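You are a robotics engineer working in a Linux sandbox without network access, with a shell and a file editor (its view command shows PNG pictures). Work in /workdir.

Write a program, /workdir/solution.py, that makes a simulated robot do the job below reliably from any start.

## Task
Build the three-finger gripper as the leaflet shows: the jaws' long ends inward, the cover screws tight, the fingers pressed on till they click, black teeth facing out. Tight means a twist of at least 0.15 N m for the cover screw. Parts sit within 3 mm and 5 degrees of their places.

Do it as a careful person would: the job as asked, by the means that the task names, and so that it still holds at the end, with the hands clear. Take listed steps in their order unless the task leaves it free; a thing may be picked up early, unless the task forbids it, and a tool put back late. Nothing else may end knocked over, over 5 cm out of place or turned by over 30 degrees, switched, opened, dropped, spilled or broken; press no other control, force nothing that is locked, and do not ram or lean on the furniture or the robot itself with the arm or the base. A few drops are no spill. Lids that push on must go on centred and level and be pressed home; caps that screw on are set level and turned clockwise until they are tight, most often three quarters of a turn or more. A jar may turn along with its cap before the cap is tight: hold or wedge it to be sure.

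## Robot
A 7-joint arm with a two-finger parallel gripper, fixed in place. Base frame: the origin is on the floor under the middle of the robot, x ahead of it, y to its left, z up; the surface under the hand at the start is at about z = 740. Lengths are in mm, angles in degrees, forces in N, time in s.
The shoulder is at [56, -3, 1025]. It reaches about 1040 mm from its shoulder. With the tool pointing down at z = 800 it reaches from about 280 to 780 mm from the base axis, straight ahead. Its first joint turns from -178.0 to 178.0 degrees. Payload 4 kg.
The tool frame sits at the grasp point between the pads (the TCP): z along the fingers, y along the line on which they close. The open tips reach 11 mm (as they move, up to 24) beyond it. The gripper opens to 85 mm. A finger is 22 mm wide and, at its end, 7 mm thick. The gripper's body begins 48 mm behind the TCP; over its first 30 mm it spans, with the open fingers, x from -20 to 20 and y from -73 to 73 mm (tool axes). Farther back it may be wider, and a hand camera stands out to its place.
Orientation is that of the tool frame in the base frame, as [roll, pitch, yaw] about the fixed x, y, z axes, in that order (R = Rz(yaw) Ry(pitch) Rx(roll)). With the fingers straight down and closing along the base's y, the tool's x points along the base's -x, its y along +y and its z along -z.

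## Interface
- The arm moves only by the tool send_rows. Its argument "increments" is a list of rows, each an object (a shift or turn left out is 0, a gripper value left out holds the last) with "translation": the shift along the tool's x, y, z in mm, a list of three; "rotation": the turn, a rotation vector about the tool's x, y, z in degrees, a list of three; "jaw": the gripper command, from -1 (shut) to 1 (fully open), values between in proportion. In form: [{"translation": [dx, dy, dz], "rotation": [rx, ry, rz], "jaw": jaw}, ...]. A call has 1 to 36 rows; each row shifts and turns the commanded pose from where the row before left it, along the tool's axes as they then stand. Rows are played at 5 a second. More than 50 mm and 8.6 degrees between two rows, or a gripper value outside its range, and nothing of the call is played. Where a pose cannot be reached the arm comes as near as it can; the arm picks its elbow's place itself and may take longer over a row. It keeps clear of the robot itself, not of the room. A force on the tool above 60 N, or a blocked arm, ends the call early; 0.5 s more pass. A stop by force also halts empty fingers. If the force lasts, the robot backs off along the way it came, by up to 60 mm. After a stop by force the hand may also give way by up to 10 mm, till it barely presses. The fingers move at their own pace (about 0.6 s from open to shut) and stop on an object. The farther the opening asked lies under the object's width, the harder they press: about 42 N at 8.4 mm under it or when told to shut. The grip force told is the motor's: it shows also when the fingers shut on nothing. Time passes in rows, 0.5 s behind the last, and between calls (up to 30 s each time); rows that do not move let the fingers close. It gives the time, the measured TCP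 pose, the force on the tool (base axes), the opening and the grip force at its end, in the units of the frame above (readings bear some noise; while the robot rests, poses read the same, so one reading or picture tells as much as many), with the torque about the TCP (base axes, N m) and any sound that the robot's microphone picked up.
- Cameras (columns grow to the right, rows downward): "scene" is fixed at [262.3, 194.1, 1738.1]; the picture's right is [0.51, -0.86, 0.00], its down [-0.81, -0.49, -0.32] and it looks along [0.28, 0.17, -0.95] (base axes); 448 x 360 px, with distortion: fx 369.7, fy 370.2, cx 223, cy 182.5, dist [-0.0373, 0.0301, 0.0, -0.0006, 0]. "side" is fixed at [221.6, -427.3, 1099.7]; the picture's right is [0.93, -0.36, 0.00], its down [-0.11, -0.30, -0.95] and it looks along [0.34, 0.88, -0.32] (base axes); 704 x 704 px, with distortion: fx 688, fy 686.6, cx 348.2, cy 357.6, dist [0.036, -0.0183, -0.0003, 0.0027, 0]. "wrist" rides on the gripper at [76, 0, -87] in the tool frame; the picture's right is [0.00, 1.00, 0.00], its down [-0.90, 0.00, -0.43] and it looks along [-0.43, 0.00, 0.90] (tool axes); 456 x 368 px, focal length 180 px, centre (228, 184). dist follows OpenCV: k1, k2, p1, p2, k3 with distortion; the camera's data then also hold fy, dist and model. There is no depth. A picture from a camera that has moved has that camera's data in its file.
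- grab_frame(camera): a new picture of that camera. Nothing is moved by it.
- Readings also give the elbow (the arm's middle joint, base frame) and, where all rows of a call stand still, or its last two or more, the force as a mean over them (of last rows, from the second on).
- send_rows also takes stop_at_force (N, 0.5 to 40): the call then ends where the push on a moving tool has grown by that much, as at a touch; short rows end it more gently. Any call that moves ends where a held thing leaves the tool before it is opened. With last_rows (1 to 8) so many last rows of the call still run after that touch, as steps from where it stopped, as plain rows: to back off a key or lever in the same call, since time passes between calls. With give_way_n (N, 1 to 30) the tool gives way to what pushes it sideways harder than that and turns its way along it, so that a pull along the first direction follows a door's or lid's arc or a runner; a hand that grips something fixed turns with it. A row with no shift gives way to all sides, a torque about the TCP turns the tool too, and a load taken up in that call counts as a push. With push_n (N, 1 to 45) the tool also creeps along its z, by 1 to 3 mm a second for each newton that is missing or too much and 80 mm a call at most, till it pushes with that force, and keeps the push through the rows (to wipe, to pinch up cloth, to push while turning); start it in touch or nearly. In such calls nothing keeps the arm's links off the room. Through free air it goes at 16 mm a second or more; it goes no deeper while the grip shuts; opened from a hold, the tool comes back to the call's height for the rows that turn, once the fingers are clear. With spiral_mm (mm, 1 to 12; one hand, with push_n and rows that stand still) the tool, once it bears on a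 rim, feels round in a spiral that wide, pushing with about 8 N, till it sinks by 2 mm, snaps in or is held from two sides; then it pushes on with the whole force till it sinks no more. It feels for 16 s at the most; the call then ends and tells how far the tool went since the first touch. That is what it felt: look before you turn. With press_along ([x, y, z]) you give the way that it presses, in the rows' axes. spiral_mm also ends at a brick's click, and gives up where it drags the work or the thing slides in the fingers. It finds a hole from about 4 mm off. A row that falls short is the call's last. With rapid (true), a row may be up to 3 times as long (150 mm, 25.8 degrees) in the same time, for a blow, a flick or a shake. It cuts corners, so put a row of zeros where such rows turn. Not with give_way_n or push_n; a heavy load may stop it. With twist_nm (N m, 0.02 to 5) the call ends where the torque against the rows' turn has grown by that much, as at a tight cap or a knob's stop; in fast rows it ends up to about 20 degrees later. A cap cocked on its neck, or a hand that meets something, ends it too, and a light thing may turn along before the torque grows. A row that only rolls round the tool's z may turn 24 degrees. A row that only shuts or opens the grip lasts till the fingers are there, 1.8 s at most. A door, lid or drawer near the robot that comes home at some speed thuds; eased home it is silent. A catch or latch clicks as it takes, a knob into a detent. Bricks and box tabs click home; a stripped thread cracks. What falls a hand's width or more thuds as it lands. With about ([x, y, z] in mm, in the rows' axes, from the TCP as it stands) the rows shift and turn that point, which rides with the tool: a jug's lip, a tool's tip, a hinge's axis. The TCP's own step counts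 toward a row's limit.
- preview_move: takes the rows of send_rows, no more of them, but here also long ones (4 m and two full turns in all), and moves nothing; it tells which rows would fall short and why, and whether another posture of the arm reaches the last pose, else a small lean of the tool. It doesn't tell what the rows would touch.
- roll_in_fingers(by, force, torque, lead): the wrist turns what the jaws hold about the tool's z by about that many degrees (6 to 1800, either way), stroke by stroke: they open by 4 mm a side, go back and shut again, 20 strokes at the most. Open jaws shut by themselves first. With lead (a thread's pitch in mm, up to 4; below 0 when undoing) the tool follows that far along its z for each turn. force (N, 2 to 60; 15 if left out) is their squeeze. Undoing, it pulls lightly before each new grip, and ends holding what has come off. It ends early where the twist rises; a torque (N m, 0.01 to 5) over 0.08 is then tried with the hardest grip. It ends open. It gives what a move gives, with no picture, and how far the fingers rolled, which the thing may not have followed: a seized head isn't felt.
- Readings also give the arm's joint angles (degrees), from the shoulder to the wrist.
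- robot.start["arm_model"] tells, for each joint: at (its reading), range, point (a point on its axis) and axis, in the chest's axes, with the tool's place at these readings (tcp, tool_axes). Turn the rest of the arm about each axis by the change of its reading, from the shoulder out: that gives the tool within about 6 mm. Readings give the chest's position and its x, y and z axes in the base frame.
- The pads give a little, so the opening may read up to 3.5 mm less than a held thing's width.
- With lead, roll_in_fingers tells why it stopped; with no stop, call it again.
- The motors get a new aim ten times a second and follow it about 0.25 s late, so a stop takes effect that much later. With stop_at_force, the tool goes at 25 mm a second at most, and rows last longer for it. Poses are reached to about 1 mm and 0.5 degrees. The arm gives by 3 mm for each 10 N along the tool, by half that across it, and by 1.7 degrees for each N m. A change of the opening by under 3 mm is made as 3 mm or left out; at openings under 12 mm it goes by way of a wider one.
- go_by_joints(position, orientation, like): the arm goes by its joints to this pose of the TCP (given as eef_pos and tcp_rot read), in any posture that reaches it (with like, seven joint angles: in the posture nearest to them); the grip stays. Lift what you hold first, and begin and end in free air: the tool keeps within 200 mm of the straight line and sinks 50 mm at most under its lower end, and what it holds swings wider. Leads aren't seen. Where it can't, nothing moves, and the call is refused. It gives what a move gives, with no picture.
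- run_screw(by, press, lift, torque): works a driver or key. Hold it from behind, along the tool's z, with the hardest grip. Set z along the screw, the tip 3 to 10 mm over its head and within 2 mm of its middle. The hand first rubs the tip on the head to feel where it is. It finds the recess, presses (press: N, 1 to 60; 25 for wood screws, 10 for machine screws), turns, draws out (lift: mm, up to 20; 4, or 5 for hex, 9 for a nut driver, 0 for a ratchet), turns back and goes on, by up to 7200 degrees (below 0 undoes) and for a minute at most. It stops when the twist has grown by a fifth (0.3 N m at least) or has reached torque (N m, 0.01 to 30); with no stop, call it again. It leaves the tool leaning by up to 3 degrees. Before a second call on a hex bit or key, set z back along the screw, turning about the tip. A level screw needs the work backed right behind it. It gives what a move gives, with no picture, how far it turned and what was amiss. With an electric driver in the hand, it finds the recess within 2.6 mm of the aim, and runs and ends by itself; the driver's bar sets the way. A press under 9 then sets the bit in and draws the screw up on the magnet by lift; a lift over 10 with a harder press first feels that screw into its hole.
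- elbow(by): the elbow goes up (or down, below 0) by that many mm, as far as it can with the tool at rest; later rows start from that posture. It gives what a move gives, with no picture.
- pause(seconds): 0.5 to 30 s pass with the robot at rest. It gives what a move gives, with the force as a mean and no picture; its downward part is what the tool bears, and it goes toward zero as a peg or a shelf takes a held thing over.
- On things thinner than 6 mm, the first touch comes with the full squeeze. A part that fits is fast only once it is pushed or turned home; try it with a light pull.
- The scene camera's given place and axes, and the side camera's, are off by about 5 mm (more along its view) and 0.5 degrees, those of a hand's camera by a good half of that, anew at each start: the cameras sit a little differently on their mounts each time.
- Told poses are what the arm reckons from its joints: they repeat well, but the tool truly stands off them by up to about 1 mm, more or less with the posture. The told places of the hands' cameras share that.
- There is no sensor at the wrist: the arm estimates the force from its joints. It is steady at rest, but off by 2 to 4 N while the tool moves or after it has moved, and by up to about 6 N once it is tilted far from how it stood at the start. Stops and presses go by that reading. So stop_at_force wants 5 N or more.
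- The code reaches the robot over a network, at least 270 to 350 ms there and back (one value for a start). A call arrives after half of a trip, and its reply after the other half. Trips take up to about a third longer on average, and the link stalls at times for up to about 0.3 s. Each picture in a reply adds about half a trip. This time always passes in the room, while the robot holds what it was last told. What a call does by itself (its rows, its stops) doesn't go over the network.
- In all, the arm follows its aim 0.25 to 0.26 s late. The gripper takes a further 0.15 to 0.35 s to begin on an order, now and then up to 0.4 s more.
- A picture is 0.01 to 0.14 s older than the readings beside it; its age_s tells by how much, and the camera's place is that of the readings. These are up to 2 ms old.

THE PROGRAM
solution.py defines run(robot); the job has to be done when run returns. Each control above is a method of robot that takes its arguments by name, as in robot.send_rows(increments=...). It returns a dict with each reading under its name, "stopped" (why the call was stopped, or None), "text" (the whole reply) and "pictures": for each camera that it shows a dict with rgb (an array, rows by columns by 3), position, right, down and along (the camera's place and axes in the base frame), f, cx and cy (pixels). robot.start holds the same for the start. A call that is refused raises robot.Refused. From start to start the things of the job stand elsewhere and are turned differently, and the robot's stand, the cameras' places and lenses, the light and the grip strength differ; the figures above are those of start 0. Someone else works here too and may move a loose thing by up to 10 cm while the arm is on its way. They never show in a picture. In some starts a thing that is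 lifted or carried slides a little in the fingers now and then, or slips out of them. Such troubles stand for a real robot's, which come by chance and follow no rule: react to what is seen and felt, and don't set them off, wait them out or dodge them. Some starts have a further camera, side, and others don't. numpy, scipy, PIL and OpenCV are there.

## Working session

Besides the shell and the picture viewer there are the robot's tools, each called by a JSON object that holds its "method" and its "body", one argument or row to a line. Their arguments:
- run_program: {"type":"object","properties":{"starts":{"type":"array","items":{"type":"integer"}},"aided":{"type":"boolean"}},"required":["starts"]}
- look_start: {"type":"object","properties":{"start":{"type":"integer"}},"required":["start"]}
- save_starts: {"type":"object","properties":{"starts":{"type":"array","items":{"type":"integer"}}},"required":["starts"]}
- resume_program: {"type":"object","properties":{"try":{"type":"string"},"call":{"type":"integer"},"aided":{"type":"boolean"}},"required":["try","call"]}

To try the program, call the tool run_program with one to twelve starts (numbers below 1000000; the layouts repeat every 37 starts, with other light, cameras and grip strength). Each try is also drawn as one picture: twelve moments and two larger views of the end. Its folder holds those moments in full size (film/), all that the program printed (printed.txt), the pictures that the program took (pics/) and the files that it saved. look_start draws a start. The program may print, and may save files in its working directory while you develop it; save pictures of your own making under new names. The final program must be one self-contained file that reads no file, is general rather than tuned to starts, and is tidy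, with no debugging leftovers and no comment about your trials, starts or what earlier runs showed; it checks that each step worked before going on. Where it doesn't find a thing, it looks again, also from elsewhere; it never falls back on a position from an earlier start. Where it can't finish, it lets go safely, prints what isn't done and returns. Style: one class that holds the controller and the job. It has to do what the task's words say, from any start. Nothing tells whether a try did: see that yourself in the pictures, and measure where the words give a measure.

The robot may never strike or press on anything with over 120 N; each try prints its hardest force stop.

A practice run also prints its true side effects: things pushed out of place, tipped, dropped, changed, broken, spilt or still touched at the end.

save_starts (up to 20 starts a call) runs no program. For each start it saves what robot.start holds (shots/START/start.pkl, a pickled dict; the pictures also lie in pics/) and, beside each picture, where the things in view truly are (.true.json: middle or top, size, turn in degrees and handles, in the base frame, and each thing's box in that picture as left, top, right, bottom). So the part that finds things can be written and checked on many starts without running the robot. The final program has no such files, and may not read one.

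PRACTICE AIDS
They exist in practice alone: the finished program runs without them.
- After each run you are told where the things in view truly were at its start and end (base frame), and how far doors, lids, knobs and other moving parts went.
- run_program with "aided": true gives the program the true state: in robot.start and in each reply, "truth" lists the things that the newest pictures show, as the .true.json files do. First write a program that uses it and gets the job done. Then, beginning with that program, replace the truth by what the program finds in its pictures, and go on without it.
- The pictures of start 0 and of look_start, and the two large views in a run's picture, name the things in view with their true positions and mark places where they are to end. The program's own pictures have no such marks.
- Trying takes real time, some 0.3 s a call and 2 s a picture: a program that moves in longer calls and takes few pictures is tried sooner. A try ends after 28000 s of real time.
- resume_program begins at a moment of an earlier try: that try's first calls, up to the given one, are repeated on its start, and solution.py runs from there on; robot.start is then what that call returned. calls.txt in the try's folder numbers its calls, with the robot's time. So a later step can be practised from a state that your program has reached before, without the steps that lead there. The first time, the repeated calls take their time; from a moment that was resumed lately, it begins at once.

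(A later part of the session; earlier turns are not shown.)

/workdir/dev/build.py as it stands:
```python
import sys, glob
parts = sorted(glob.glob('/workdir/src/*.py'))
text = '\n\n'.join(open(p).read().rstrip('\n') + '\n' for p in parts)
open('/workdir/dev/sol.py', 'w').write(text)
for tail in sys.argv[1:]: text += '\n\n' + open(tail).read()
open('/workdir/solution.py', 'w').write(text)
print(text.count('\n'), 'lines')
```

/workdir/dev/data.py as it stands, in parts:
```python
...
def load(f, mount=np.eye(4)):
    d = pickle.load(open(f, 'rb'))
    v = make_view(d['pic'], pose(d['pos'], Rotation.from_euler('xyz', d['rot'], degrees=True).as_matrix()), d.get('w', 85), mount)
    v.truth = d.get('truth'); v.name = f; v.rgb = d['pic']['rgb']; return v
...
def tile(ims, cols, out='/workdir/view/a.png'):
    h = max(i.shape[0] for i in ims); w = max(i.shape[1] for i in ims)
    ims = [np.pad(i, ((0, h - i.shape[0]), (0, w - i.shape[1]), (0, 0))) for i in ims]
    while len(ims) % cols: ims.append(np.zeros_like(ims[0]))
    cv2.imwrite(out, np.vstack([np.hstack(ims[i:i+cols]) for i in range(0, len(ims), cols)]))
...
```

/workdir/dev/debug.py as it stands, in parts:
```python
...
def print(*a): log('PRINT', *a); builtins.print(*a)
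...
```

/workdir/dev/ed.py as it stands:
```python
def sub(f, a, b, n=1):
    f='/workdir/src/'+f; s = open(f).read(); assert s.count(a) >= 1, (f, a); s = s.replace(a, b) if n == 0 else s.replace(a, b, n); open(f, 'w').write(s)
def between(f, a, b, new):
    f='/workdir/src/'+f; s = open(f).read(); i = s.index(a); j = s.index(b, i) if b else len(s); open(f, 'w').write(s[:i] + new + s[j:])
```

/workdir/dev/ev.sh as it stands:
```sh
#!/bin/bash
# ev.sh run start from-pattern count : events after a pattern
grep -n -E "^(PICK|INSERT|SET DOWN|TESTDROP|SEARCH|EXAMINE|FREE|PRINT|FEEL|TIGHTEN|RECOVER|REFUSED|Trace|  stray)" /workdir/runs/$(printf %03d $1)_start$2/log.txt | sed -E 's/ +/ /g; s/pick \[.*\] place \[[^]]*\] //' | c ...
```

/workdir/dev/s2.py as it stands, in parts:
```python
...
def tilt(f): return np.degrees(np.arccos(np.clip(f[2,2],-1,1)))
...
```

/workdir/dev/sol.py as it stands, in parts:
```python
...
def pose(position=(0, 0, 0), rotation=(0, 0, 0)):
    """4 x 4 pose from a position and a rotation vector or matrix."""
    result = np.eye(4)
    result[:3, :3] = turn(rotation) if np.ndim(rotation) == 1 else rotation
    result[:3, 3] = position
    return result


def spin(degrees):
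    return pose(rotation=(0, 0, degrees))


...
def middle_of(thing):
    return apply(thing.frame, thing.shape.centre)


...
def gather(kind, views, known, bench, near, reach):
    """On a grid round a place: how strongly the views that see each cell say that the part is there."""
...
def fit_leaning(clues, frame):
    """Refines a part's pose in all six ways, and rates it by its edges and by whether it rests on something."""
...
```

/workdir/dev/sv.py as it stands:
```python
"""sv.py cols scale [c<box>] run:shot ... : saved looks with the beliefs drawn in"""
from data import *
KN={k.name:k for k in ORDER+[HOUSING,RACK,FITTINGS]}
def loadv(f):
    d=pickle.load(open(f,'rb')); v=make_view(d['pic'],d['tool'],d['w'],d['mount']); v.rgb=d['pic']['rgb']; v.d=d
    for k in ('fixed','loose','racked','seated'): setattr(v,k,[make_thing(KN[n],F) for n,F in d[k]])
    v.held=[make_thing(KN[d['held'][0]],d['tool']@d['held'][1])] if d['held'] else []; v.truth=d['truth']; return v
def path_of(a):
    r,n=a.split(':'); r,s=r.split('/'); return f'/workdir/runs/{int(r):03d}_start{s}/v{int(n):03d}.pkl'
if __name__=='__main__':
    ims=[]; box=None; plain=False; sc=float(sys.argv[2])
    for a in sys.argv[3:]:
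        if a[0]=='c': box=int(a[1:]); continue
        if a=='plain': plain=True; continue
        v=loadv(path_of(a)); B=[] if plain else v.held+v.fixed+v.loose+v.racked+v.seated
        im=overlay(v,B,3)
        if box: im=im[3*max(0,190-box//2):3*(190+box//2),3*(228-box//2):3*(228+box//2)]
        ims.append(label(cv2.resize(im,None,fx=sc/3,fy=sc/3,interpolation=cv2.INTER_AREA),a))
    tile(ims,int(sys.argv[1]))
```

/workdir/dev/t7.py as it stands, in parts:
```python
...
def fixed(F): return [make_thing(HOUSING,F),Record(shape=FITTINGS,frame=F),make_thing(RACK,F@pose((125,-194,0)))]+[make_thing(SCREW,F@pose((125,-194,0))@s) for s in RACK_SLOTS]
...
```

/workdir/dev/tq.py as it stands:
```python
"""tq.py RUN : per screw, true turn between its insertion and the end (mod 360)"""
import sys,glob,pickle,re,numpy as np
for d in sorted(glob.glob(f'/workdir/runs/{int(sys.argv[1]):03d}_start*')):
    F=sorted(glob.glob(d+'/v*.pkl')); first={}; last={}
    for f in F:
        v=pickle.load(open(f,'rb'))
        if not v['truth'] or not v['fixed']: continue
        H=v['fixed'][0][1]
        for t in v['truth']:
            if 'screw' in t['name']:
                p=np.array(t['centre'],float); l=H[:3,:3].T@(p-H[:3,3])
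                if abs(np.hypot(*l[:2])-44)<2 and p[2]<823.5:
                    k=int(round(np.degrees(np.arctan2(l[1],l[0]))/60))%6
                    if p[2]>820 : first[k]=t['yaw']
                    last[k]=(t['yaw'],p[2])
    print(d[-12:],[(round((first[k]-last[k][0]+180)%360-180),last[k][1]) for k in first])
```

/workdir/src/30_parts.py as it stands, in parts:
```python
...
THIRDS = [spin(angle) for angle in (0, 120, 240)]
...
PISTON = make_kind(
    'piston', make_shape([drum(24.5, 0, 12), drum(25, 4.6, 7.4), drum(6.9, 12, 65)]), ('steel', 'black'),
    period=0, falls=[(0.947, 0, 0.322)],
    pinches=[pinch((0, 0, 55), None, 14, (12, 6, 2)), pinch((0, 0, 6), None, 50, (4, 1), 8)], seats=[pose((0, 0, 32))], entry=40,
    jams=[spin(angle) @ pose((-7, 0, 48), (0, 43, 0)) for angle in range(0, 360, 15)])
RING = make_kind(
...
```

{"method": "run_program", "body": {
  "starts": [14,15,35,32,76,79,82,83,86,92,95,99],
  "aided": true
}}

```text
start 14: the program ran to its end; ended at 4239 s after 1911 calls; force stops 0; side effects: none; picture: runs/030_start14/film.png
truly, at the start (base frame, mm): gripper piston middle [604.0, -13.0, 772.0], turned 24.0 degrees; bronze gland ring middle [667.0, 216.0, 744.0], turned -55.0 degrees; wedge cone middle [552.0, 231.0, 747.0], turned 10.0 degrees; gripper cover middle [514.0, 425.0, 750.0], turned 25.0 degrees; base jaw middle [462.0, 30.0, 757.0], turned -151.0 degrees; base jaw middle [710.0, 46.0, 757.0], turned -92.0 degrees; base jaw middle [608.0, -85.0, 757.0], turned -138.0 degrees; gripper finger middle [749.0, 322.0, 750.0], turned 39.0 degrees; cover screw middle [700.0, -58.0, 773.0], turned -90.0 degrees; gripper finger middle [662.0, -276.0, 750.0], turned 18.0 degrees; cover screw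 middle [700.0, -94.0, 773.0], turned -90.0 degrees; gripper finger middle [439.0, -92.0, 750.0], turned 91.0 degrees; cover screw middle [700.0, -130.0, 773.0], turned -90.0 degrees; yellow t-handle hex key middle [700.0, -192.0, 800.0], turned -180.0 degrees
truly, at the end (base frame, mm): gripper piston middle [576.0, 100.0, 804.0], turned 98.0 degrees; bronze gland ring middle [575.0, 100.0, 794.0], turned -68.0 degrees; wedge cone middle [576.0, 100.0, 804.0], turned -7.0 degrees; gripper cover middle [576.0, 100.0, 822.0], turned 30.0 degrees; base jaw middle [611.0, 100.0, 815.0], turned 0.0 degrees; base jaw middle [558.0, 70.0, 815.0], turned -120.0 degrees; base jaw middle [557.0, 131.0, 815.0], turned 120.0 degrees; gripper finger middle [554.0, 136.0, 846.0], turned 120.0 degrees; cover screw middle [531.0, 100.0, 815.0], turned -36.0 degrees; gripper finger middle [555.0, 65.0, 846.0], turned -120.0 degrees; cover screw middle [597.0, 62.0, 815.0], turned -27.0 degrees; gripper finger middle [617.0, 100.0, 846.0], turned 0.0 degrees; cover screw middle [597.0, 138.0, 815.0], turned -42.0 degrees; yellow t-handle hex key middle [700.0, -192.0, 800.0], turned -180.0 degrees; gripper leaflet middle [898.0, 34.0, 873.0], turned -93.0 degrees
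Setback: test drop.
Setback: a piston is nowhere to be seen.
Setback: a piston is nowhere to be seen.
Setback: a piston is nowhere to be seen.
Setback: test drop.
Setback: test drop.
Setback: the part slipped out of the fingers.
Setback: test drop.
Setback: test drop.
Setback: test drop.
Setback: the part slipped out of the fingers.
Setback: test drop.
Setback: test drop.
The gripper is built.

start 15: the program ran to its end; ended at 2102 s after 1033 calls; force stops 0; side effects: none; picture: runs/030_start15/film.png
truly, at the start (base frame, mm): gripper piston middle [304.0, 434.0, 772.0], turned -109.0 degrees; bronze gland ring middle [558.0, 391.0, 744.0], turned -155.0 degrees; wedge cone middle [406.0, 217.0, 747.0], turned 54.0 degrees; gripper cover middle [595.0, 640.0, 750.0], turned -38.0 degrees; base jaw middle [509.0, 138.0, 757.0], turned 157.0 degrees; base jaw middle [496.0, -8.0, 757.0], turned 128.0 degrees; base jaw middle [772.0, 87.0, 757.0], turned 78.0 degrees; gripper finger middle [560.0, -86.0, 750.0], turned 18.0 degrees; cover screw middle [700.0, 92.0, 773.0], turned -90.0 degrees; gripper finger middle [606.0, 92.0, 750.0], turned 45.0 degrees; cover screw middle [700.0, 56.0, 773.0], turned -90.0 degrees; gripper finger middle [660.0, 17.0, 750.0], turned 70.0 degrees; cover screw middle [700.0, 20.0, 773.0], turned -90.0 degrees
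truly, at the end (base frame, mm): gripper piston middle [575.0, 251.0, 804.0], turned -80.0 degrees; bronze gland ring middle [575.0, 250.0, 794.0], turned -112.0 degrees; wedge cone middle [575.0, 251.0, 804.0], turned 53.0 degrees; gripper cover middle [575.0, 251.0, 822.0], turned -90.0 degrees; base jaw middle [557.0, 282.0, 815.0], turned 120.0 degrees; base jaw middle [558.0, 220.0, 815.0], turned -120.0 degrees; base jaw middle [611.0, 251.0, 815.0], turned 0.0 degrees; gripper finger middle [617.0, 251.0, 846.0], turned 0.0 degrees; cover screw middle [597.0, 288.0, 815.0], turned -34.0 degrees; gripper finger middle [555.0, 215.0, 846.0], turned -120.0 degrees; cover screw middle [531.0, 250.0, 815.0], turned -74.0 degrees; gripper finger middle [554.0, 287.0, 846.0], turned 120.0 degrees; cover screw middle [597.0, 212.0, 815.0], turned -62.0 degrees; gripper leaflet middle [878.0, 350.0, 873.0], turned -95.0 degrees; yellow t-handle hex key middle [700.0, -42.0, 800.0], turned -180.0 degrees
Setback: test drop.
Setback: test drop.
Setback: test drop.
Setback: test drop.
Setback: test drop.
Setback: test drop.
Setback: test drop.
Setback: test drop.
The gripper is built.

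start 35: the program ran to its end; ended at 2293 s after 1109 calls; force stops 0; side effects: none; picture: runs/030_start35/film.png
truly, at the start (base frame, mm): gripper piston middle [600.0, 360.0, 772.0], turned -78.0 degrees; bronze gland ring middle [615.0, 446.0, 744.0], turned -90.0 degrees; wedge cone middle [404.0, 427.0, 747.0], turned -5.0 degrees; gripper cover middle [609.0, 642.0, 750.0], turned -125.0 degrees; base jaw middle [510.0, 63.0, 757.0], turned -79.0 degrees; base jaw middle [449.0, 158.0, 757.0], turned -117.0 degrees; base jaw middle [399.0, 0.0, 757.0], turned -180.0 degrees; gripper finger middle [688.0, 306.0, 750.0], turned -35.0 degrees; cover screw middle [700.0, 42.0, 773.0], turned -90.0 degrees; gripper finger middle [382.0, 73.0, 750.0], turned 157.0 degrees; cover screw middle [700.0, 6.0, 773.0], turned -90.0 degrees; gripper finger middle [778.0, -22.0, 750.0], turned -109.0 degrees; cover screw middle [700.0, -30.0, 773.0], turned -90.0 degrees; yellow t-handle hex key middle [700.0, -92.0, 800.0], turned -180.0 degrees
truly, at the end (base frame, mm): gripper piston middle [575.0, 200.0, 804.0], turned -91.0 degrees; bronze gland ring middle [575.0, 201.0, 794.0], turned -111.0 degrees; wedge cone middle [575.0, 201.0, 804.0], turned 9.0 degrees; gripper cover middle [574.0, 200.0, 822.0], turned 150.0 degrees; base jaw middle [611.0, 200.0, 815.0], turned 0.0 degrees; base jaw middle [558.0, 169.0, 815.0], turned -120.0 degrees; base jaw middle [558.0, 231.0, 815.0], turned 120.0 degrees; gripper finger middle [617.0, 200.0, 846.0], turned 0.0 degrees; cover screw middle [531.0, 200.0, 815.0], turned 167.0 degrees; gripper finger middle [554.0, 236.0, 846.0], turned 120.0 degrees; cover screw middle [597.0, 162.0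, 815.0], turned 168.0 degrees; gripper finger middle [554.0, 164.0, 846.0], turned -120.0 degrees; cover screw middle [597.0, 238.0, 815.0], turned -26.0 degrees; gripper leaflet middle [898.0, 237.0, 873.0], turned -86.0 degrees; yellow t-handle hex key middle [700.0, -92.0, 800.0], turned -180.0 degrees
Setback: test drop.
Setback: test drop.
Setback: test drop.
Setback: test drop.
Setback: the part slipped out of the fingers.
Setback: test drop.
Setback: test drop.
Setback: test drop.
Setback: test drop.
The gripper is built.

start 32: the program ran to its end; ended at 3253 s after 1523 calls; force stops 0; side effects: none; picture: runs/030_start32/film.png
truly, at the start (base frame, mm): gripper piston middle [468.0, 223.0, 772.0], turned 165.0 degrees; bronze gland ring middle [529.0, 441.0, 744.0], turned 117.0 degrees; wedge cone middle [329.0, 404.0, 747.0], turned 16.0 degrees; gripper cover middle [664.0, 481.0, 750.0], turned 116.0 degrees; base jaw middle [706.0, 242.0, 757.0], turned -56.0 degrees; base jaw middle [436.0, 140.0, 757.0], turned -172.0 degrees; base jaw middle [652.0, -136.0, 757.0], turned -24.0 degrees; gripper finger middle [514.0, 315.0, 750.0], turned -47.0 degrees; cover screw middle [700.0, 42.0, 773.0], turned -90.0 degrees; gripper finger middle [603.0, -55.0, 750.0], turned -177.0 degrees; cover screw middle [700.0, 6.0, 773.0], turned -90.0 degrees; gripper finger middle [504.0, 32.0, 750.0], turned -32.0 degrees; cover screw middle [700.0, -30.0, 773.0], turned -90.0 degrees; yellow t-handle hex key middle [700.0, -92.0, 800.0], turned -180.0 degrees
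truly, at the end (base frame, mm): gripper piston middle [575.0, 201.0, 804.0], turned 45.0 degrees; bronze gland ring middle [575.0, 200.0, 794.0], turned 128.0 degrees; wedge cone middle [574.0, 200.0, 804.0], turned -37.0 degrees; gripper cover middle [575.0, 201.0, 822.0], turned 150.0 degrees; base jaw middle [611.0, 201.0, 815.0], turned 0.0 degrees; base jaw middle [558.0, 170.0, 815.0], turned -120.0 degrees; base jaw middle [557.0, 232.0, 815.0], turned 120.0 degrees; gripper finger middle [554.0, 237.0, 846.0], turned 120.0 degrees; cover screw middle [597.0, 238.0, 815.0], turned -64.0 degrees; gripper finger middle [617.0, 201.0, 846.0], turned 0.0 degrees; cover screw middle [531.0, 200.0, 815.0], turned -77.0 degrees; gripper finger middle [554.0, 164.0, 846.0], turned -120.0 degrees; cover screw middle [597.0, 162.0, 815.0], turned -24.0 degrees; gripper leaflet middle [890.0, 241.0, 873.0], turned -92.0 degrees; yellow t-handle hex key middle [700.0, -92.0, 800.0], turned -180.0 degrees
Setback: test drop.
Setback: the part slipped out of the fingers.
Setback: test drop.
Setback: test drop.
Setback: the part slipped out of the fingers.
Setback: the part slipped out of the fingers.
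Setback: test drop.
Setback: test drop.
Setback: test drop.
Setback: test drop.
Setback: test drop.
The gripper is built.

start 76: the program ran to its end; ended at 1973 s after 935 calls; force stops 0; side effects: none; picture: runs/030_start76/film.png
truly, at the start (base frame, mm): gripper piston middle [479.0, 551.0, 772.0], turned -40.0 degrees; bronze gland ring middle [610.0, 460.0, 744.0], turned -78.0 degrees; wedge cone middle [448.0, 331.0, 747.0], turned -160.0 degrees; gripper cover middle [648.0, 282.0, 750.0], turned -107.0 degrees; base jaw middle [581.0, -244.0, 757.0], turned -62.0 degrees; base jaw middle [412.0, -182.0, 757.0], turned -23.0 degrees; base jaw middle [423.0, -37.0, 757.0], turned -63.0 degrees; gripper finger middle [645.0, -35.0, 750.0], turned -173.0 degrees; cover screw middle [700.0, -58.0, 773.0], turned -90.0 degrees; gripper finger middle [555.0, -112.0, 750.0], turned 160.0 degrees; cover screw middle [700.0, -94.0, 773.0], turned -90.0 degrees; gripper finger middle [502.0, -33.0, 750.0], turned -59.0 degrees; cover screw middle [700.0, -130.0, 773.0], turned -90.0 degrees
truly, at the end (base frame, mm): gripper piston middle [575.0, 100.0, 804.0], turned -19.0 degrees; bronze gland ring middle [575.0, 100.0, 794.0], turned -109.0 degrees; wedge cone middle [575.0, 100.0, 804.0], turned -172.0 degrees; gripper cover middle [575.0, 100.0, 822.0], turned 30.0 degrees; base jaw middle [558.0, 131.0, 815.0], turned 120.0 degrees; base jaw middle [557.0, 69.0, 815.0], turned -120.0 degrees; base jaw middle [611.0, 100.0, 815.0], turned 0.0 degrees; gripper finger middle [554.0, 63.0, 846.0], turned -120.0 degrees; cover screw middle [597.0, 138.0, 815.0], turned -128.0 degrees; gripper finger middle [617.0, 100.0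, 846.0], turned 0.0 degrees; cover screw middle [531.0, 100.0, 815.0], turned -98.0 degrees; gripper finger middle [554.0, 137.0, 846.0], turned 120.0 degrees; cover screw middle [597.0, 62.0, 815.0], turned -80.0 degrees; yellow t-handle hex key middle [700.0, -192.0, 800.0], turned 180.0 degrees; gripper leaflet middle [919.0, 183.0, 873.0], turned -90.0 degrees
Setback: test drop.
Setback: test drop.
Setback: test drop.
Setback: test drop.
Setback: test drop.
Setback: test drop.
Setback: test drop.
The gripper is built.

start 79: the program ran to its end; ended at 2425 s after 1124 calls; force stops 0; side effects: none; picture: runs/030_start79/film.png
truly, at the start (base frame, mm): gripper piston middle [432.0, 245.0, 772.0], turned -111.0 degrees; bronze gland ring middle [446.0, 329.0, 744.0], turned -83.0 degrees; wedge cone middle [541.0, 349.0, 747.0], turned 15.0 degrees; gripper cover middle [684.0, 371.0, 750.0], turned 106.0 degrees; base jaw middle [673.0, 139.0, 757.0], turned 91.0 degrees; base jaw middle [578.0, 107.0, 757.0], turned 170.0 degrees; base jaw middle [524.0, -9.0, 757.0], turned -79.0 degrees; gripper finger middle [693.0, 212.0, 750.0], turned -128.0 degrees; cover screw middle [700.0, 42.0, 773.0], turned -90.0 degrees; gripper finger middle [420.0, 105.0, 750.0], turned -133.0 degrees; cover screw middle [700.0, 6.0, 773.0], turned -90.0 degrees; gripper finger middle [506.0, -126.0, 750.0], turned -166.0 degrees; cover screw middle [700.0, -30.0, 773.0], turned -90.0 degrees
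truly, at the end (base frame, mm): gripper piston middle [575.0, 201.0, 805.0], turned -14.0 degrees; bronze gland ring middle [575.0, 200.0, 794.0], turned -96.0 degrees; wedge cone middle [575.0, 200.0, 804.0], turned 1.0 degrees; gripper cover middle [575.0, 201.0, 822.0], turned 150.0 degrees; base jaw middle [557.0, 170.0, 815.0], turned -120.0 degrees; base jaw middle [558.0, 231.0, 815.0], turned 120.0 degrees; base jaw middle [611.0, 201.0, 815.0], turned 0.0 degrees; gripper finger middle [617.0, 201.0, 846.0], turned 0.0 degrees; cover screw middle [597.0, 238.0, 815.0], turned -87.0 degrees; gripper finger middle [554.0, 236.0, 846.0], turned 120.0 degrees; cover screw middle [531.0, 200.0, 815.0], turned -10.0 degrees; gripper finger middle [554.0, 164.0, 846.0], turned -120.0 degrees; cover screw middle [597.0, 162.0, 815.0], turned 157.0 degrees; gripper leaflet middle [895.0, 199.0, 873.0], turned -89.0 degrees; yellow t-handle hex key middle [700.0, -92.0, 800.0], turned -180.0 degrees
Setback: test drop.
Setback: test drop.
Setback: test drop.
Setback: test drop.
Setback: test drop.
Setback: test drop.
Setback: test drop.
Setback: test drop.
The gripper is built.

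start 82: the program ran to its end; ended at 2740 s after 1255 calls; force stops 0; side effects: none; picture: runs/030_start82/film.png
truly, at the start (base frame, mm): gripper piston middle [686.0, 156.0, 772.0], turned -32.0 degrees; bronze gland ring middle [426.0, 280.0, 744.0], turned -179.0 degrees; wedge cone middle [447.0, 507.0, 747.0], turned -105.0 degrees; gripper cover middle [592.0, 426.0, 750.0], turned 96.0 degrees; base jaw middle [489.0, 71.0, 757.0], turned -57.0 degrees; base jaw middle [700.0, 284.0, 757.0], turned -79.0 degrees; base jaw middle [641.0, 7.0, 757.0], turned 22.0 degrees; gripper finger middle [591.0, 88.0, 750.0], turned -67.0 degrees; cover screw middle [700.0, 42.0, 773.0], turned -90.0 degrees; gripper finger middle [509.0, -19.0, 750.0], turned -66.0 degrees; cover screw middle [700.0, 6.0, 773.0], turned -90.0 degrees; gripper finger middle [499.0, -160.0, 750.0], turned 115.0 degrees; cover screw middle [700.0, -30.0, 773.0], turned -90.0 degrees; yellow t-handle hex key middle [700.0, -92.0, 800.0], turned -180.0 degrees
truly, at the end (base frame, mm): gripper piston middle [575.0, 200.0, 804.0], turned -96.0 degrees; bronze gland ring middle [575.0, 200.0, 794.0], turned -137.0 degrees; wedge cone middle [575.0, 200.0, 804.0], turned 83.0 degrees; gripper cover middle [575.0, 201.0, 822.0], turned 31.0 degrees; base jaw middle [558.0, 230.0, 815.0], turned 120.0 degrees; base jaw middle [557.0, 169.0, 815.0], turned -120.0 degrees; base jaw middle [611.0, 201.0, 815.0], turned 0.0 degrees; gripper finger middle [554.0, 164.0, 846.0], turned -120.0 degrees; cover screw middle [597.0, 238.0, 815.0], turned -35.0 degrees; gripper finger middle [617.0, 201.0, 846.0], turned -1.0 degrees; cover screw middle [531.0, 200.0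, 815.0], turned -28.0 degrees; gripper finger middle [555.0, 236.0, 846.0], turned 120.0 degrees; cover screw middle [597.0, 162.0, 815.0], turned 95.0 degrees; gripper leaflet middle [851.0, 149.0, 873.0], turned -89.0 degrees; yellow t-handle hex key middle [700.0, -92.0, 800.0], turned -180.0 degrees
Setback: test drop.
Setback: test drop.
Setback: test drop.
Setback: test drop.
Setback: test drop.
Setback: test drop.
Setback: test drop.
Setback: test drop.
Setback: test drop.
The gripper is built.

start 83: the program ran to its end; ended at 2297 s after 1079 calls; force stops 0; side effects: none; picture: runs/030_start83/film.png
truly, at the start (base frame, mm): gripper piston middle [438.0, 156.0, 772.0], turned -56.0 degrees; bronze gland ring middle [433.0, 263.0, 744.0], turned -30.0 degrees; wedge cone middle [430.0, 430.0, 747.0], turned 42.0 degrees; gripper cover middle [617.0, 508.0, 750.0], turned -130.0 degrees; base jaw middle [578.0, 84.0, 757.0], turned -142.0 degrees; base jaw middle [474.0, -23.0, 757.0], turned -77.0 degrees; base jaw middle [648.0, 54.0, 757.0], turned 60.0 degrees; gripper finger middle [698.0, 252.0, 750.0], turned -79.0 degrees; cover screw middle [700.0, 42.0, 773.0], turned -90.0 degrees; gripper finger middle [600.0, -60.0, 750.0], turned -11.0 degrees; cover screw middle [700.0, 6.0, 773.0], turned -90.0 degrees; gripper finger middle [628.0, -169.0, 750.0], turned -62.0 degrees; cover screw middle [700.0, -30.0, 773.0], turned -90.0 degrees; yellow t-handle hex key middle [700.0, -92.0, 800.0], turned -180.0 degrees
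truly, at the end (base frame, mm): gripper piston middle [575.0, 200.0, 804.0], turned -32.0 degrees; bronze gland ring middle [575.0, 201.0, 794.0], turned -49.0 degrees; wedge cone middle [575.0, 200.0, 804.0], turned 31.0 degrees; gripper cover middle [576.0, 200.0, 822.0], turned -90.0 degrees; base jaw middle [558.0, 170.0, 815.0], turned -120.0 degrees; base jaw middle [611.0, 201.0, 815.0], turned 0.0 degrees; base jaw middle [557.0, 231.0, 815.0], turned 120.0 degrees; gripper finger middle [554.0, 237.0, 846.0], turned 120.0 degrees; cover screw middle [597.0, 238.0, 815.0], turned -109.0 degrees; gripper finger middle [555.0, 164.0, 846.0], turned -120.0 degrees; cover screw middle [531.0, 200.0, 815.0], turned -77.0 degrees; gripper finger middle [617.0, 201.0, 846.0], turned 0.0 degrees; cover screw middle [597.0, 162.0, 815.0], turned -149.0 degrees; gripper leaflet middle [901.0, 152.0, 873.0], turned -94.0 degrees; yellow t-handle hex key middle [700.0, -92.0, 800.0], turned -180.0 degrees
Setback: test drop.
Setback: test drop.
Setback: test drop.
Setback: test drop.
Setback: test drop.
Setback: test drop.
Setback: test drop.
Setback: test drop.
The gripper is built.

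start 86: the program ran to its end; ended at 2462 s after 1198 calls; force stops 0; side effects: none; picture: runs/030_start86/film.png
truly, at the start (base frame, mm): gripper piston middle [760.0, 210.0, 772.0], turned 169.0 degrees; bronze gland ring middle [577.0, 253.0, 744.0], turned 159.0 degrees; wedge cone middle [702.0, 354.0, 747.0], turned 11.0 degrees; gripper cover middle [400.0, 184.0, 750.0], turned -116.0 degrees; base jaw middle [535.0, -55.0, 757.0], turned -174.0 degrees; base jaw middle [727.0, 27.0, 757.0], turned -105.0 degrees; base jaw middle [508.0, 8.0, 757.0], turned 9.0 degrees; gripper finger middle [581.0, -223.0, 750.0], turned -17.0 degrees; cover screw middle [700.0, -58.0, 773.0], turned -90.0 degrees; gripper finger middle [680.0, 171.0, 750.0], turned 178.0 degrees; cover screw middle [700.0, -94.0, 773.0], turned -90.0 degrees; gripper finger middle [511.0, -247.0, 750.0], turned 50.0 degrees; cover screw middle [700.0, -130.0, 773.0], turned -90.0 degrees; yellow t-handle hex key middle [700.0, -192.0, 800.0], turned -180.0 degrees
truly, at the end (base frame, mm): gripper piston middle [575.0, 100.0, 804.0], turned -172.0 degrees; bronze gland ring middle [575.0, 100.0, 794.0], turned -157.0 degrees; wedge cone middle [575.0, 100.0, 804.0], turned 53.0 degrees; gripper cover middle [575.0, 100.0, 822.0], turned -88.0 degrees; base jaw middle [557.0, 131.0, 815.0], turned 121.0 degrees; base jaw middle [558.0, 69.0, 815.0], turned -120.0 degrees; base jaw middle [611.0, 101.0, 815.0], turned 0.0 degrees; gripper finger middle [554.0, 64.0, 846.0], turned -120.0 degrees; cover screw middle [597.0, 62.0, 815.0], turned 171.0 degrees; gripper finger middle [617.0, 101.0, 846.0], turned 0.0 degrees; cover screw middle [597.0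, 138.0, 815.0], turned -32.0 degrees; gripper finger middle [554.0, 136.0, 846.0], turned 120.0 degrees; cover screw middle [531.0, 100.0, 815.0], turned -20.0 degrees; yellow t-handle hex key middle [700.0, -192.0, 800.0], turned -180.0 degrees; gripper leaflet middle [916.0, 46.0, 873.0], turned -89.0 degrees
Setback: test drop.
Setback: test drop.
Setback: test drop.
Setback: test drop.
Setback: test drop.
Setback: test drop.
Setback: test drop.
Setback: the part slipped out of the fingers.
Setback: test drop.
Setback: test drop.
Setback: the part slipped out of the fingers.
Setback: the part slipped out of the fingers.
The gripper is built.

start 92: the program ran to its end; ended at 2462 s after 1208 calls; force stops 0; side effects: none; picture: runs/030_start92/film.png
truly, at the start (base frame, mm): gripper piston middle [568.0, 338.0, 772.0], turned 23.0 degrees; bronze gland ring middle [328.0, 342.0, 744.0], turned -67.0 degrees; wedge cone middle [492.0, 413.0, 747.0], turned 143.0 degrees; gripper cover middle [640.0, 493.0, 750.0], turned -101.0 degrees; base jaw middle [566.0, -134.0, 757.0], turned -62.0 degrees; base jaw middle [418.0, 205.0, 757.0], turned 24.0 degrees; base jaw middle [434.0, 47.0, 757.0], turned -132.0 degrees; gripper finger middle [744.0, 107.0, 750.0], turned 110.0 degrees; cover screw middle [700.0, 42.0, 773.0], turned -90.0 degrees; gripper finger middle [428.0, 313.0, 750.0], turned -120.0 degrees; cover screw middle [700.0, 6.0, 773.0], turned -90.0 degrees; gripper finger middle [565.0, -66.0, 750.0], turned -63.0 degrees; cover screw middle [700.0, -30.0, 773.0], turned -90.0 degrees; yellow t-handle hex key middle [700.0, -92.0, 800.0], turned 180.0 degrees
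truly, at the end (base frame, mm): gripper piston middle [575.0, 200.0, 804.0], turned -16.0 degrees; bronze gland ring middle [575.0, 200.0, 794.0], turned -58.0 degrees; wedge cone middle [574.0, 200.0, 804.0], turned -128.0 degrees; gripper cover middle [575.0, 200.0, 822.0], turned -89.0 degrees; base jaw middle [611.0, 200.0, 815.0], turned 0.0 degrees; base jaw middle [558.0, 231.0, 815.0], turned 120.0 degrees; base jaw middle [558.0, 169.0, 815.0], turned -120.0 degrees; gripper finger middle [617.0, 200.0, 846.0], turned 0.0 degrees; cover screw middle [597.0, 238.0, 815.0], turned 173.0 degrees; gripper finger middle [554.0, 164.0, 846.0], turned -120.0 degrees; cover screw middle [531.0, 200.0, 815.0], turned -100.0 degrees; gripper finger middle [555.0, 236.0, 846.0], turned 120.0 degrees; cover screw middle [597.0, 162.0, 815.0], turned -146.0 degrees; yellow t-handle hex key middle [700.0, -92.0, 800.0], turned 180.0 degrees; gripper leaflet middle [901.0, 119.0, 873.0], turned -91.0 degrees
Setback: test drop.
Setback: test drop.
Setback: test drop.
Setback: test drop.
Setback: test drop.
Setback: test drop.
Setback: test drop.
Setback: test drop.
Setback: test drop.
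Setback: test drop.
The gripper is built.

start 95: the program ran to its end; ended at 2407 s after 1140 calls; force stops 0; side effects: none; picture: runs/030_start95/film.png
truly, at the start (base frame, mm): gripper piston middle [576.0, 455.0, 772.0], turned -124.0 degrees; bronze gland ring middle [720.0, 108.0, 744.0], turned 50.0 degrees; wedge cone middle [466.0, 267.0, 747.0], turned 148.0 degrees; gripper cover middle [729.0, 392.0, 750.0], turned 137.0 degrees; base jaw middle [599.0, -128.0, 757.0], turned -73.0 degrees; base jaw middle [458.0, 97.0, 757.0], turned -48.0 degrees; base jaw middle [466.0, -40.0, 757.0], turned -127.0 degrees; gripper finger middle [637.0, 1.0, 750.0], turned 134.0 degrees; cover screw middle [700.0, -58.0, 773.0], turned -90.0 degrees; gripper finger middle [552.0, -48.0, 750.0], turned -180.0 degrees; cover screw middle [700.0, -94.0, 773.0], turned -90.0 degrees; gripper finger middle [478.0, -202.0, 750.0], turned 112.0 degrees; cover screw middle [700.0, -130.0, 773.0], turned -90.0 degrees
truly, at the end (base frame, mm): gripper piston middle [575.0, 100.0, 804.0], turned -93.0 degrees; bronze gland ring middle [575.0, 100.0, 794.0], turned -170.0 degrees; wedge cone middle [575.0, 100.0, 804.0], turned -169.0 degrees; gripper cover middle [575.0, 100.0, 822.0], turned 150.0 degrees; base jaw middle [610.0, 100.0, 815.0], turned 0.0 degrees; base jaw middle [557.0, 131.0, 815.0], turned 120.0 degrees; base jaw middle [558.0, 70.0, 815.0], turned -120.0 degrees; gripper finger middle [617.0, 100.0, 846.0], turned 0.0 degrees; cover screw middle [597.0, 138.0, 815.0], turned -122.0 degrees; gripper finger middle [555.0, 64.0, 846.0], turned -120.0 degrees; cover screw middle [531.0, 100.0, 815.0], turned -32.0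 degrees; gripper finger middle [554.0, 137.0, 846.0], turned 120.0 degrees; cover screw middle [597.0, 62.0, 815.0], turned -149.0 degrees; gripper leaflet middle [884.0, 64.0, 873.0], turned -86.0 degrees; yellow t-handle hex key middle [700.0, -192.0, 800.0], turned -180.0 degrees
Setback: test drop.
Setback: test drop.
Setback: test drop.
Setback: test drop.
Setback: test drop.
Setback: test drop.
Setback: test drop.
The gripper is built.

start 99: the program ran to its end; ended at 2821 s after 1231 calls; force stops 0; side effects: none; picture: runs/030_start99/film.png
truly, at the start (base frame, mm): gripper piston middle [675.0, -270.0, 772.0], turned 158.0 degrees; bronze gland ring middle [602.0, -208.0, 744.0], turned -126.0 degrees; wedge cone middle [473.0, -225.0, 747.0], turned -49.0 degrees; gripper cover middle [761.0, -118.0, 750.0], turned -27.0 degrees; base jaw middle [371.0, -473.0, 757.0], turned 162.0 degrees; base jaw middle [385.0, -383.0, 757.0], turned 155.0 degrees; base jaw middle [227.0, -300.0, 757.0], turned 87.0 degrees; gripper finger middle [280.0, -404.0, 750.0], turned 35.0 degrees; cover screw middle [525.0, -536.0, 773.0], turned -135.0 degrees; gripper finger middle [454.0, -409.0, 750.0], turned 136.0 degrees; cover screw middle [499.0, -562.0, 773.0], turned -135.0 degrees; gripper finger middle [601.0, -477.0, 750.0], turned -138.0 degrees; cover screw middle [474.0, -587.0, 773.0], turned -135.0 degrees
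truly, at the end (base frame, mm): gripper piston middle [548.0, -336.0, 804.0], turned 143.0 degrees; bronze gland ring middle [548.0, -337.0, 794.0], turned 113.0 degrees; wedge cone middle [549.0, -336.0, 804.0], turned 7.0 degrees; gripper cover middle [548.0, -336.0, 822.0], turned -15.0 degrees; base jaw middle [557.0, -302.0, 815.0], turned 75.0 degrees; base jaw middle [515.0, -345.0, 815.0], turned -165.0 degrees; base jaw middle [573.0, -361.0, 815.0], turned -45.0 degrees; gripper finger middle [578.0, -366.0, 846.0], turned -45.0 degrees; cover screw middle [590.0, -325.0, 815.0], turned -148.0 degrees; gripper finger middle [509.0, -347.0, 846.0], turned -165.0 degrees; cover screw middle [517.0, -305.0, 815.0], turned -174.0 degrees; gripper finger middle [559.0, -296.0, 846.0], turned 75.0 degrees; cover screw middle [537.0, -378.0, 815.0], turned 74.0 degrees; gripper leaflet middle [815.0, -524.0, 873.0], turned -132.0 degrees; yellow t-handle hex key middle [430.0, -631.0, 800.0], turned 135.0 degrees
Setback: test drop.
Setback: test drop.
Setback: test drop.
Setback: test drop.
Setback: test drop.
Setback: test drop.
Setback: test drop.
Setback: test drop.
The gripper is built.
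```

```bash
cd /workdir/dev; python3 tq.py 30 | sed 's/np.float64//g' | tail -12; W=190 ./ev.sh 30 14 | head -48
```

```text
/030_start14 [(27, (815.0)), (27, (815.0)), (28, (815.0))]
/030_start15 [(18, (815.0)), (15, (815.0)), (16, (815.0))]
/030_start32 [(19, (815.0)), (18, (815.0)), (19, (815.0))]
/030_start35 [(26, (815.0)), (26, (815.0)), (27, (815.0))]
/030_start76 [(22, (815.0)), (23, (815.0)), (23, (815.0))]
/030_start79 [(27, (815.0)), (40, (815.0)), (28, (815.0))]
/030_start82 [(27, (815.0)), (23, (815.0)), (24, (815.0))]
/030_start83 [(19, (815.0)), (18, (815.0)), (20, (815.0))]
/030_start86 [(16, (815.0)), (15, (815.0)), (16, (815.0))]
/030_start92 [(25, (815.0)), (28, (815.0)), (27, (815.0))]
/030_start95 [(17, (815.0)), (16, (815.0)), (17, (815.0))]
/030_start99 [(21, (815.0)), (18, (815.0)), (21, (815.0))]
63:PICK piston@[603.9 -12.3 772.5] y-0 tilt0 score 0.80 seated price 0.2 w14/26/26 true [604.0, -13.0, 772.0] y24.0 tilt0 err[-0.1 0.7 0.5]
71:INSERT piston [574.6 100.3 772. ] tool [575.8 100.8 838.6]
73:TESTDROP piston [ 1.5 0.6 153.8]
74:PRINT Setback: test drop.
75:RECOVER
77:SEARCH piston
96:EXAMINE piston [568.6 103.3 806. ]
114: stray [569.9 101.6 809. ] piston@[566.7 113.8 805.5] y-57 tilt92 0.36
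115:EXAMINED piston@[566.7 113.8 805.5] y-57 tilt92 0.36 true [564.0, 118.0, 803.0] y31.0 tilt76 err[ 2.7 -4.2 2.5]
164:EXAMINE piston [ 837.5 -183.5 767. ]
180:EXAMINED piston@[ 837.5 -183.5 799.5] y0 tilt0 0.00 true [564.0, 118.0, 803.0] y31.0 tilt76 err[ 273.5 -301.5 -3.5]
181:EXAMINE piston [574.6 100.3 820. ]
197: stray [569.9 101.6 809. ] piston@[566.1 119.1 809.1] y117 tilt63 0.37
198:EXAMINED piston@[566.1 119.1 809.1] y117 tilt63 0.37 true [564.0, 118.0, 803.0] y31.0 tilt76 err[2.1 1.1 6.1]
199:PRINT Setback: a piston is nowhere to be seen.
200:RECOVER
202:SEARCH piston
219:EXAMINE piston [568.6 103.3 806. ]
236: stray [569.9 101.6 809. ] piston@[563.9 113.6 810.4] y-60 tilt90 0.35
237:EXAMINED piston@[563.9 113.6 810.4] y-60 tilt90 0.35 true [564.0, 118.0, 803.0] y31.0 tilt76 err[-0.1 -4.4 7.4]
286:EXAMINE piston [ 837.5 -183.5 767. ]
302:EXAMINED piston@[ 837.5 -183.5 799.5] y0 tilt0 0.00 true [564.0, 118.0, 803.0] y31.0 tilt76 err[ 273.5 -301.5 -3.5]
303:EXAMINE piston [ 795.5 -105.5 863. ]
319: stray [ 865.8 -182.2 800. ] piston@[ 882.9 -163.7 784.1] y-109 tilt101 0.14
320:EXAMINED piston@[ 882.9 -163.7 784.1] y-109 tilt101 0.14 true [564.0, 118.0, 803.0] y31.0 tilt76 err[ 318.9 -281.7 -18.9]
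321:EXAMINE piston [574.6 100.3 820. ]
338: stray [569.9 98.6 812. ] piston@[565.9 117.8 817.2] y115 tilt46 0.34
339:EXAMINED piston@[565.9 117.8 817.2] y115 tilt46 0.34 true [564.0, 118.0, 803.0] y31.0 tilt76 err[ 1.9 -0.2 14.2]
340:PRINT Setback: a piston is nowhere to be seen.
341:RECOVER
343:SEARCH piston
362:EXAMINE piston [568.6 103.3 806. ]
380: stray [569.9 101.6 809. ] piston@[571.5 101. 818.2] y-162 tilt2 0.34
381:EXAMINED piston@[571.5 101. 818.2] y-162 tilt2 0.34 true [564.0, 118.0, 803.0] y31.0 tilt76 err[ 7.5 -17. 15.2]
431:EXAMINE piston [ 837.5 -183.5 767. ]
447:EXAMINED piston@[ 837.5 -183.5 799.5] y0 tilt0 0.00 true [564.0, 118.0, 803.0] y31.0 tilt76 err[ 273.5 -301.5 -3.5]
448:EXAMINE piston [ 795.5 -105.5 863. ]
465: stray [ 865.8 -182.2 800. ] piston@[ 882.5 -163.8 784.6] y-109 tilt102 0.13
466:EXAMINED piston@[ 882.5 -163.8 784.6] y-109 tilt102 0.13 true [564.0, 118.0, 803.0] y31.0 tilt76 err[ 318.5 -281.8 -18.4]
467:EXAMINE piston [574.6 100.3 820. ]
484: stray [572.9 98.6 815. ] piston@[573.8 97.9 821.9] y-52 tilt4 0.33
485:EXAMINED piston@[573.8 97.9 821.9] y-52 tilt4 0.33 true [564.0, 118.0, 803.0] y31.0 tilt76 err[ 9.8 -20.1 18.9]
486:PRINT Setback: a piston is nowhere to be seen.
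487:RECOVER
489:SEARCH piston
506:EXAMINE piston [571.6 100.3 809. ]
523: stray [569.9 101.6 809. ] piston@[565.9 118.9 809.1] y117 tilt62 0.38
524:EXAMINED piston@[565.9 118.9 809.1] y117 tilt62 0.38 true [564.0, 118.0, 803.0] y31.0 tilt76 err[1.9 0.9 6.1]
```

```bash
cd /workdir/dev && W=190 ./ev.sh 30 14 | sed -n 49,64p; sed -n 96,114p ../runs/030_start14/log.txt | grep look; python3 sv.py 3 2 plain c220 30/14:17 30/14:18 30/14:19
```

```text
574:EXAMINE piston [ 837.5 -183.5 770. ]
590:EXAMINED piston@[ 837.5 -183.5 802.5] y0 tilt0 0.00 true [564.0, 118.0, 803.0] y31.0 tilt76 err[ 273.5 -301.5 -0.5]
591:EXAMINE piston [ 795.5 -105.5 863. ]
607: stray [ 865.8 -182.2 800. ] piston@[ 882.4 -163.7 784.4] y-109 tilt101 0.14
608:EXAMINED piston@[ 882.4 -163.7 784.4] y-109 tilt101 0.14 true [564.0, 118.0, 803.0] y31.0 tilt76 err[ 318.4 -281.7 -18.6]
609:EXAMINE piston [574.6 100.3 820. ]
625: stray [569.9 101.6 809. ] piston@[565.6 114.5 813.2] y123 tilt44 0.33
626:EXAMINED piston@[565.6 114.5 813.2] y123 tilt44 0.33 true [564.0, 118.0, 803.0] y31.0 tilt76 err[ 1.6 -3.5 10.2]
640:PICK piston@[565.9 118.9 809.1] y117 tilt62 score 0.30 standing price 9.1 w14/26/26 true [564.0, 118.0, 803.0] y31.0 tilt76 err[1.9 0.9 6.1]
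647:EXAMINE piston [565.9 118.9 809.1]
667: stray [570.2 102.2 806. ] piston@[566.9 116. 810.3] y117 tilt56 0.36
668:EXAMINED piston@[566.9 116. 810.3] y117 tilt56 0.36 true [567.0, 117.0, 803.0] y26.0 tilt77 err[-0.1 -1. 7.3]
669:PICK FAILED
670:SEARCH piston
688:EXAMINE piston [568.6 103.3 806. ]
705: stray [569.9 101.6 806. ] piston@[566. 117.2 802.5] y117 tilt77 0.49
  look 17
  look 18
  look 19
  look 20
  look 21
```

View /workdir/view/a.png

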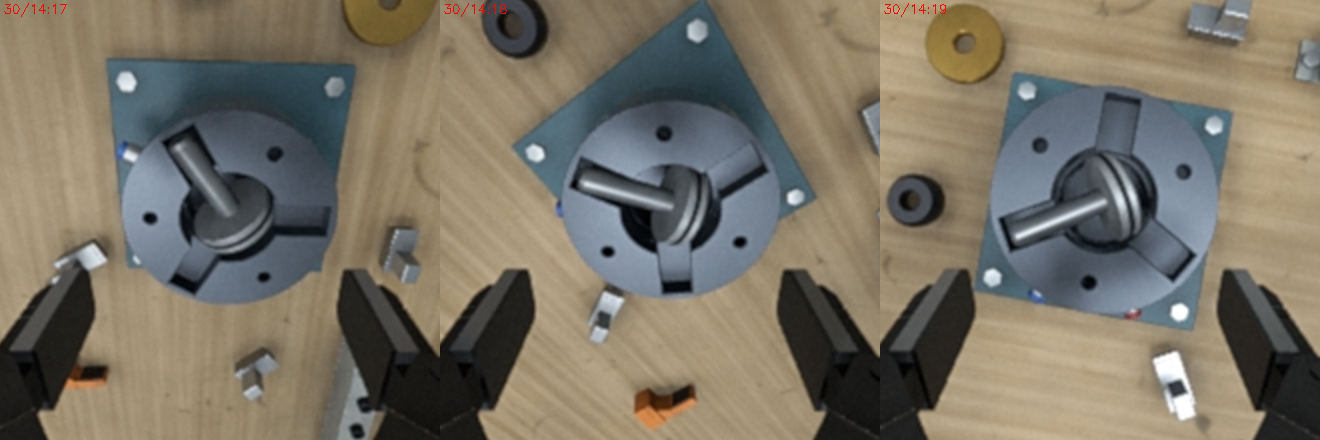

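```bash
cd /workdir/dev && python3 - <<'E'
from ed import *
sub('30_parts.py','''    jams=[spin(angle) @ pose((-7, 0, 48), (0, 43, 0)) for angle in range(0, 360, 15)])''','''    jams=[*(spin(angle) @ pose((-7, 0, 48), (0, 43, 0)) for angle in range(0, 360, 15)),
          *(third @ pose((-11, 0, 55), (0, 76, 0)) for third in THIRDS)])''')
E
python3 build.py; cat > t1.py <<'E'
from s2 import *
run='/workdir/runs/030_start14'; bench=Record(**pickle.load(open(f'{run}/bench.dat','rb')))
V=[loadv(f'{run}/v{n:03d}.pkl') for n in range(17,22)]; v=V[0]
known=v.fixed+v.seated+v.racked+v.loose
c=gather(PISTON,V,known,bench,np.array([568.6,103.3,806]),45+PISTON.shape.radius)
F=sorted((fit_leaning(c,v.fixed[0].frame@j) for j in PISTON.jams),key=lambda x:-x.score)
for x in F[:3]: print(middle_of(x),tilt(x.frame),x.score)
E
OMP_NUM_THREADS=1 python3 t1.py; W=190 ./ev.sh 30 14 | sed -n 65,76p; grep -c "PICK FAILED" ../runs/030_*/log.txt; grep -h "FREE UP" ../runs/030_*/log.txt | wc -l
```

```text
1664 lines
[563.55 118.19 802.89] 76.26804750570412 0.6181018329441196
[570.89 114.75 810.86] 43.438063261628514 0.31638505172362585
[574.14 114.93 811.77] 41.28748051794591 0.2943301123507509
706:EXAMINED piston@[566. 117.2 802.5] y117 tilt77 0.49 true [567.0, 117.0, 803.0] y26.0 tilt77 err[-1. 0.2 -0.5]
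756:EXAMINE piston [ 837.5 -183.5 767. ]
772:EXAMINED piston@[ 837.5 -183.5 799.5] y0 tilt0 0.00 true [567.0, 117.0, 803.0] y26.0 tilt77 err[ 270.5 -300.5 -3.5]
773:EXAMINE piston [574.6 100.3 820. ]
790: stray [569.9 101.6 809. ] piston@[565.9 117.1 802.4] y117 tilt77 0.48
791:EXAMINED piston@[565.9 117.1 802.4] y117 tilt77 0.48 true [567.0, 117.0, 803.0] y26.0 tilt77 err[-1.1 0.1 -0.6]
792:FREE UP piston@[566. 117.2 802.5] y117 tilt77 False
799:FEEL -1.3
803:EXAMINE piston [566. 117.2 802.5]
822: stray [567.3 106.5 818. ] piston@[574.7 107.8 828.7] y68 tilt22 0.30
823:EXAMINED piston@[569.5 113.3 809.2] y110 tilt50 0.46 true [570.0, 114.0, 810.0] y14.0 tilt54 err[-0.5 -0.7 -0.8]
832:PICK piston@[570. 112.5 809.2] y110 tilt50 score 0.42 standing price 7.7 w14/26/26 true [570.0, 114.0, 810.0] y14.0 tilt54 err[-0. -1.5 -0.8]
../runs/030_start14/log.txt:2
../runs/030_start15/log.txt:0
../runs/030_start32/log.txt:5
../runs/030_start35/log.txt:1
../runs/030_start76/log.txt:0
../runs/030_start79/log.txt:1
../runs/030_start82/log.txt:0
../runs/030_start83/log.txt:0
../runs/030_start86/log.txt:1
../runs/030_start92/log.txt:0
../runs/030_start95/log.txt:1
../runs/030_start99/log.txt:0
10
```

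```bash
cd /workdir && ls view | head -40; grep -h -o "'heard': [^}]*" runs/029_*/log.txt runs/030_*/log.txt | sed -E 's/[0-9.]+//g' | sort | uniq -c | sort -rn | head; ls runs/029_start40/film | head -20
```

```text
a.png
b.png
finger.png
housing.png
jaw.png
rack.png
scene_all.png
scene_all2.png
side_all.png
wrist_all.png
     72 'heard': 'snap'
      5 'heard': 'thud'
00_0s.png
01_45s.png
02_123s.png
03_173s.png
04_284s.png
05_399s.png
06_616s.png
07_849s.png
08_1049s.png
09_1225s.png
10_1512s.png
11_1685s.png
```

```bash
cd /workdir/dev && cat > t1.py <<'E'
from sv import *
best=[]
for f in glob.glob('/workdir/runs/029_*/v0[0-2]*.pkl'):
    d=pickle.load(open(f,'rb')); im=d['pic']['rgb']; w=((im.min(-1)>200)).mean(); best.append((w,f))
best.sort(reverse=True); print(best[:3])
ims=[cv2.resize(pickle.load(open(f,'rb'))['pic']['rgb'][:,:,::-1],None,fx=1.5,fy=1.5,interpolation=cv2.INTER_CUBIC) for w,f in best[:2]]
s=cv2.imread('/workdir/start0/pics/000_side.png'); ims.append(s)
tile(ims,3)
E
python3 t1.py; ls /workdir/runs | head -14
```

```text
[(np.float64(0.24952922387490464), '/workdir/runs/029_start71/v010.pkl'), (np.float64(0.21462028032036612), '/workdir/runs/029_start71/v009.pkl'), (np.float64(0.19922768878718536), '/workdir/runs/029_start71/v023.pkl')]
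002_start1
004_start0
005_start0
006_start0
007_start0
008_start0
009_start19
010_start19
011_start0
012_start0
013_start1
013_start25
013_start28
014_start0
```

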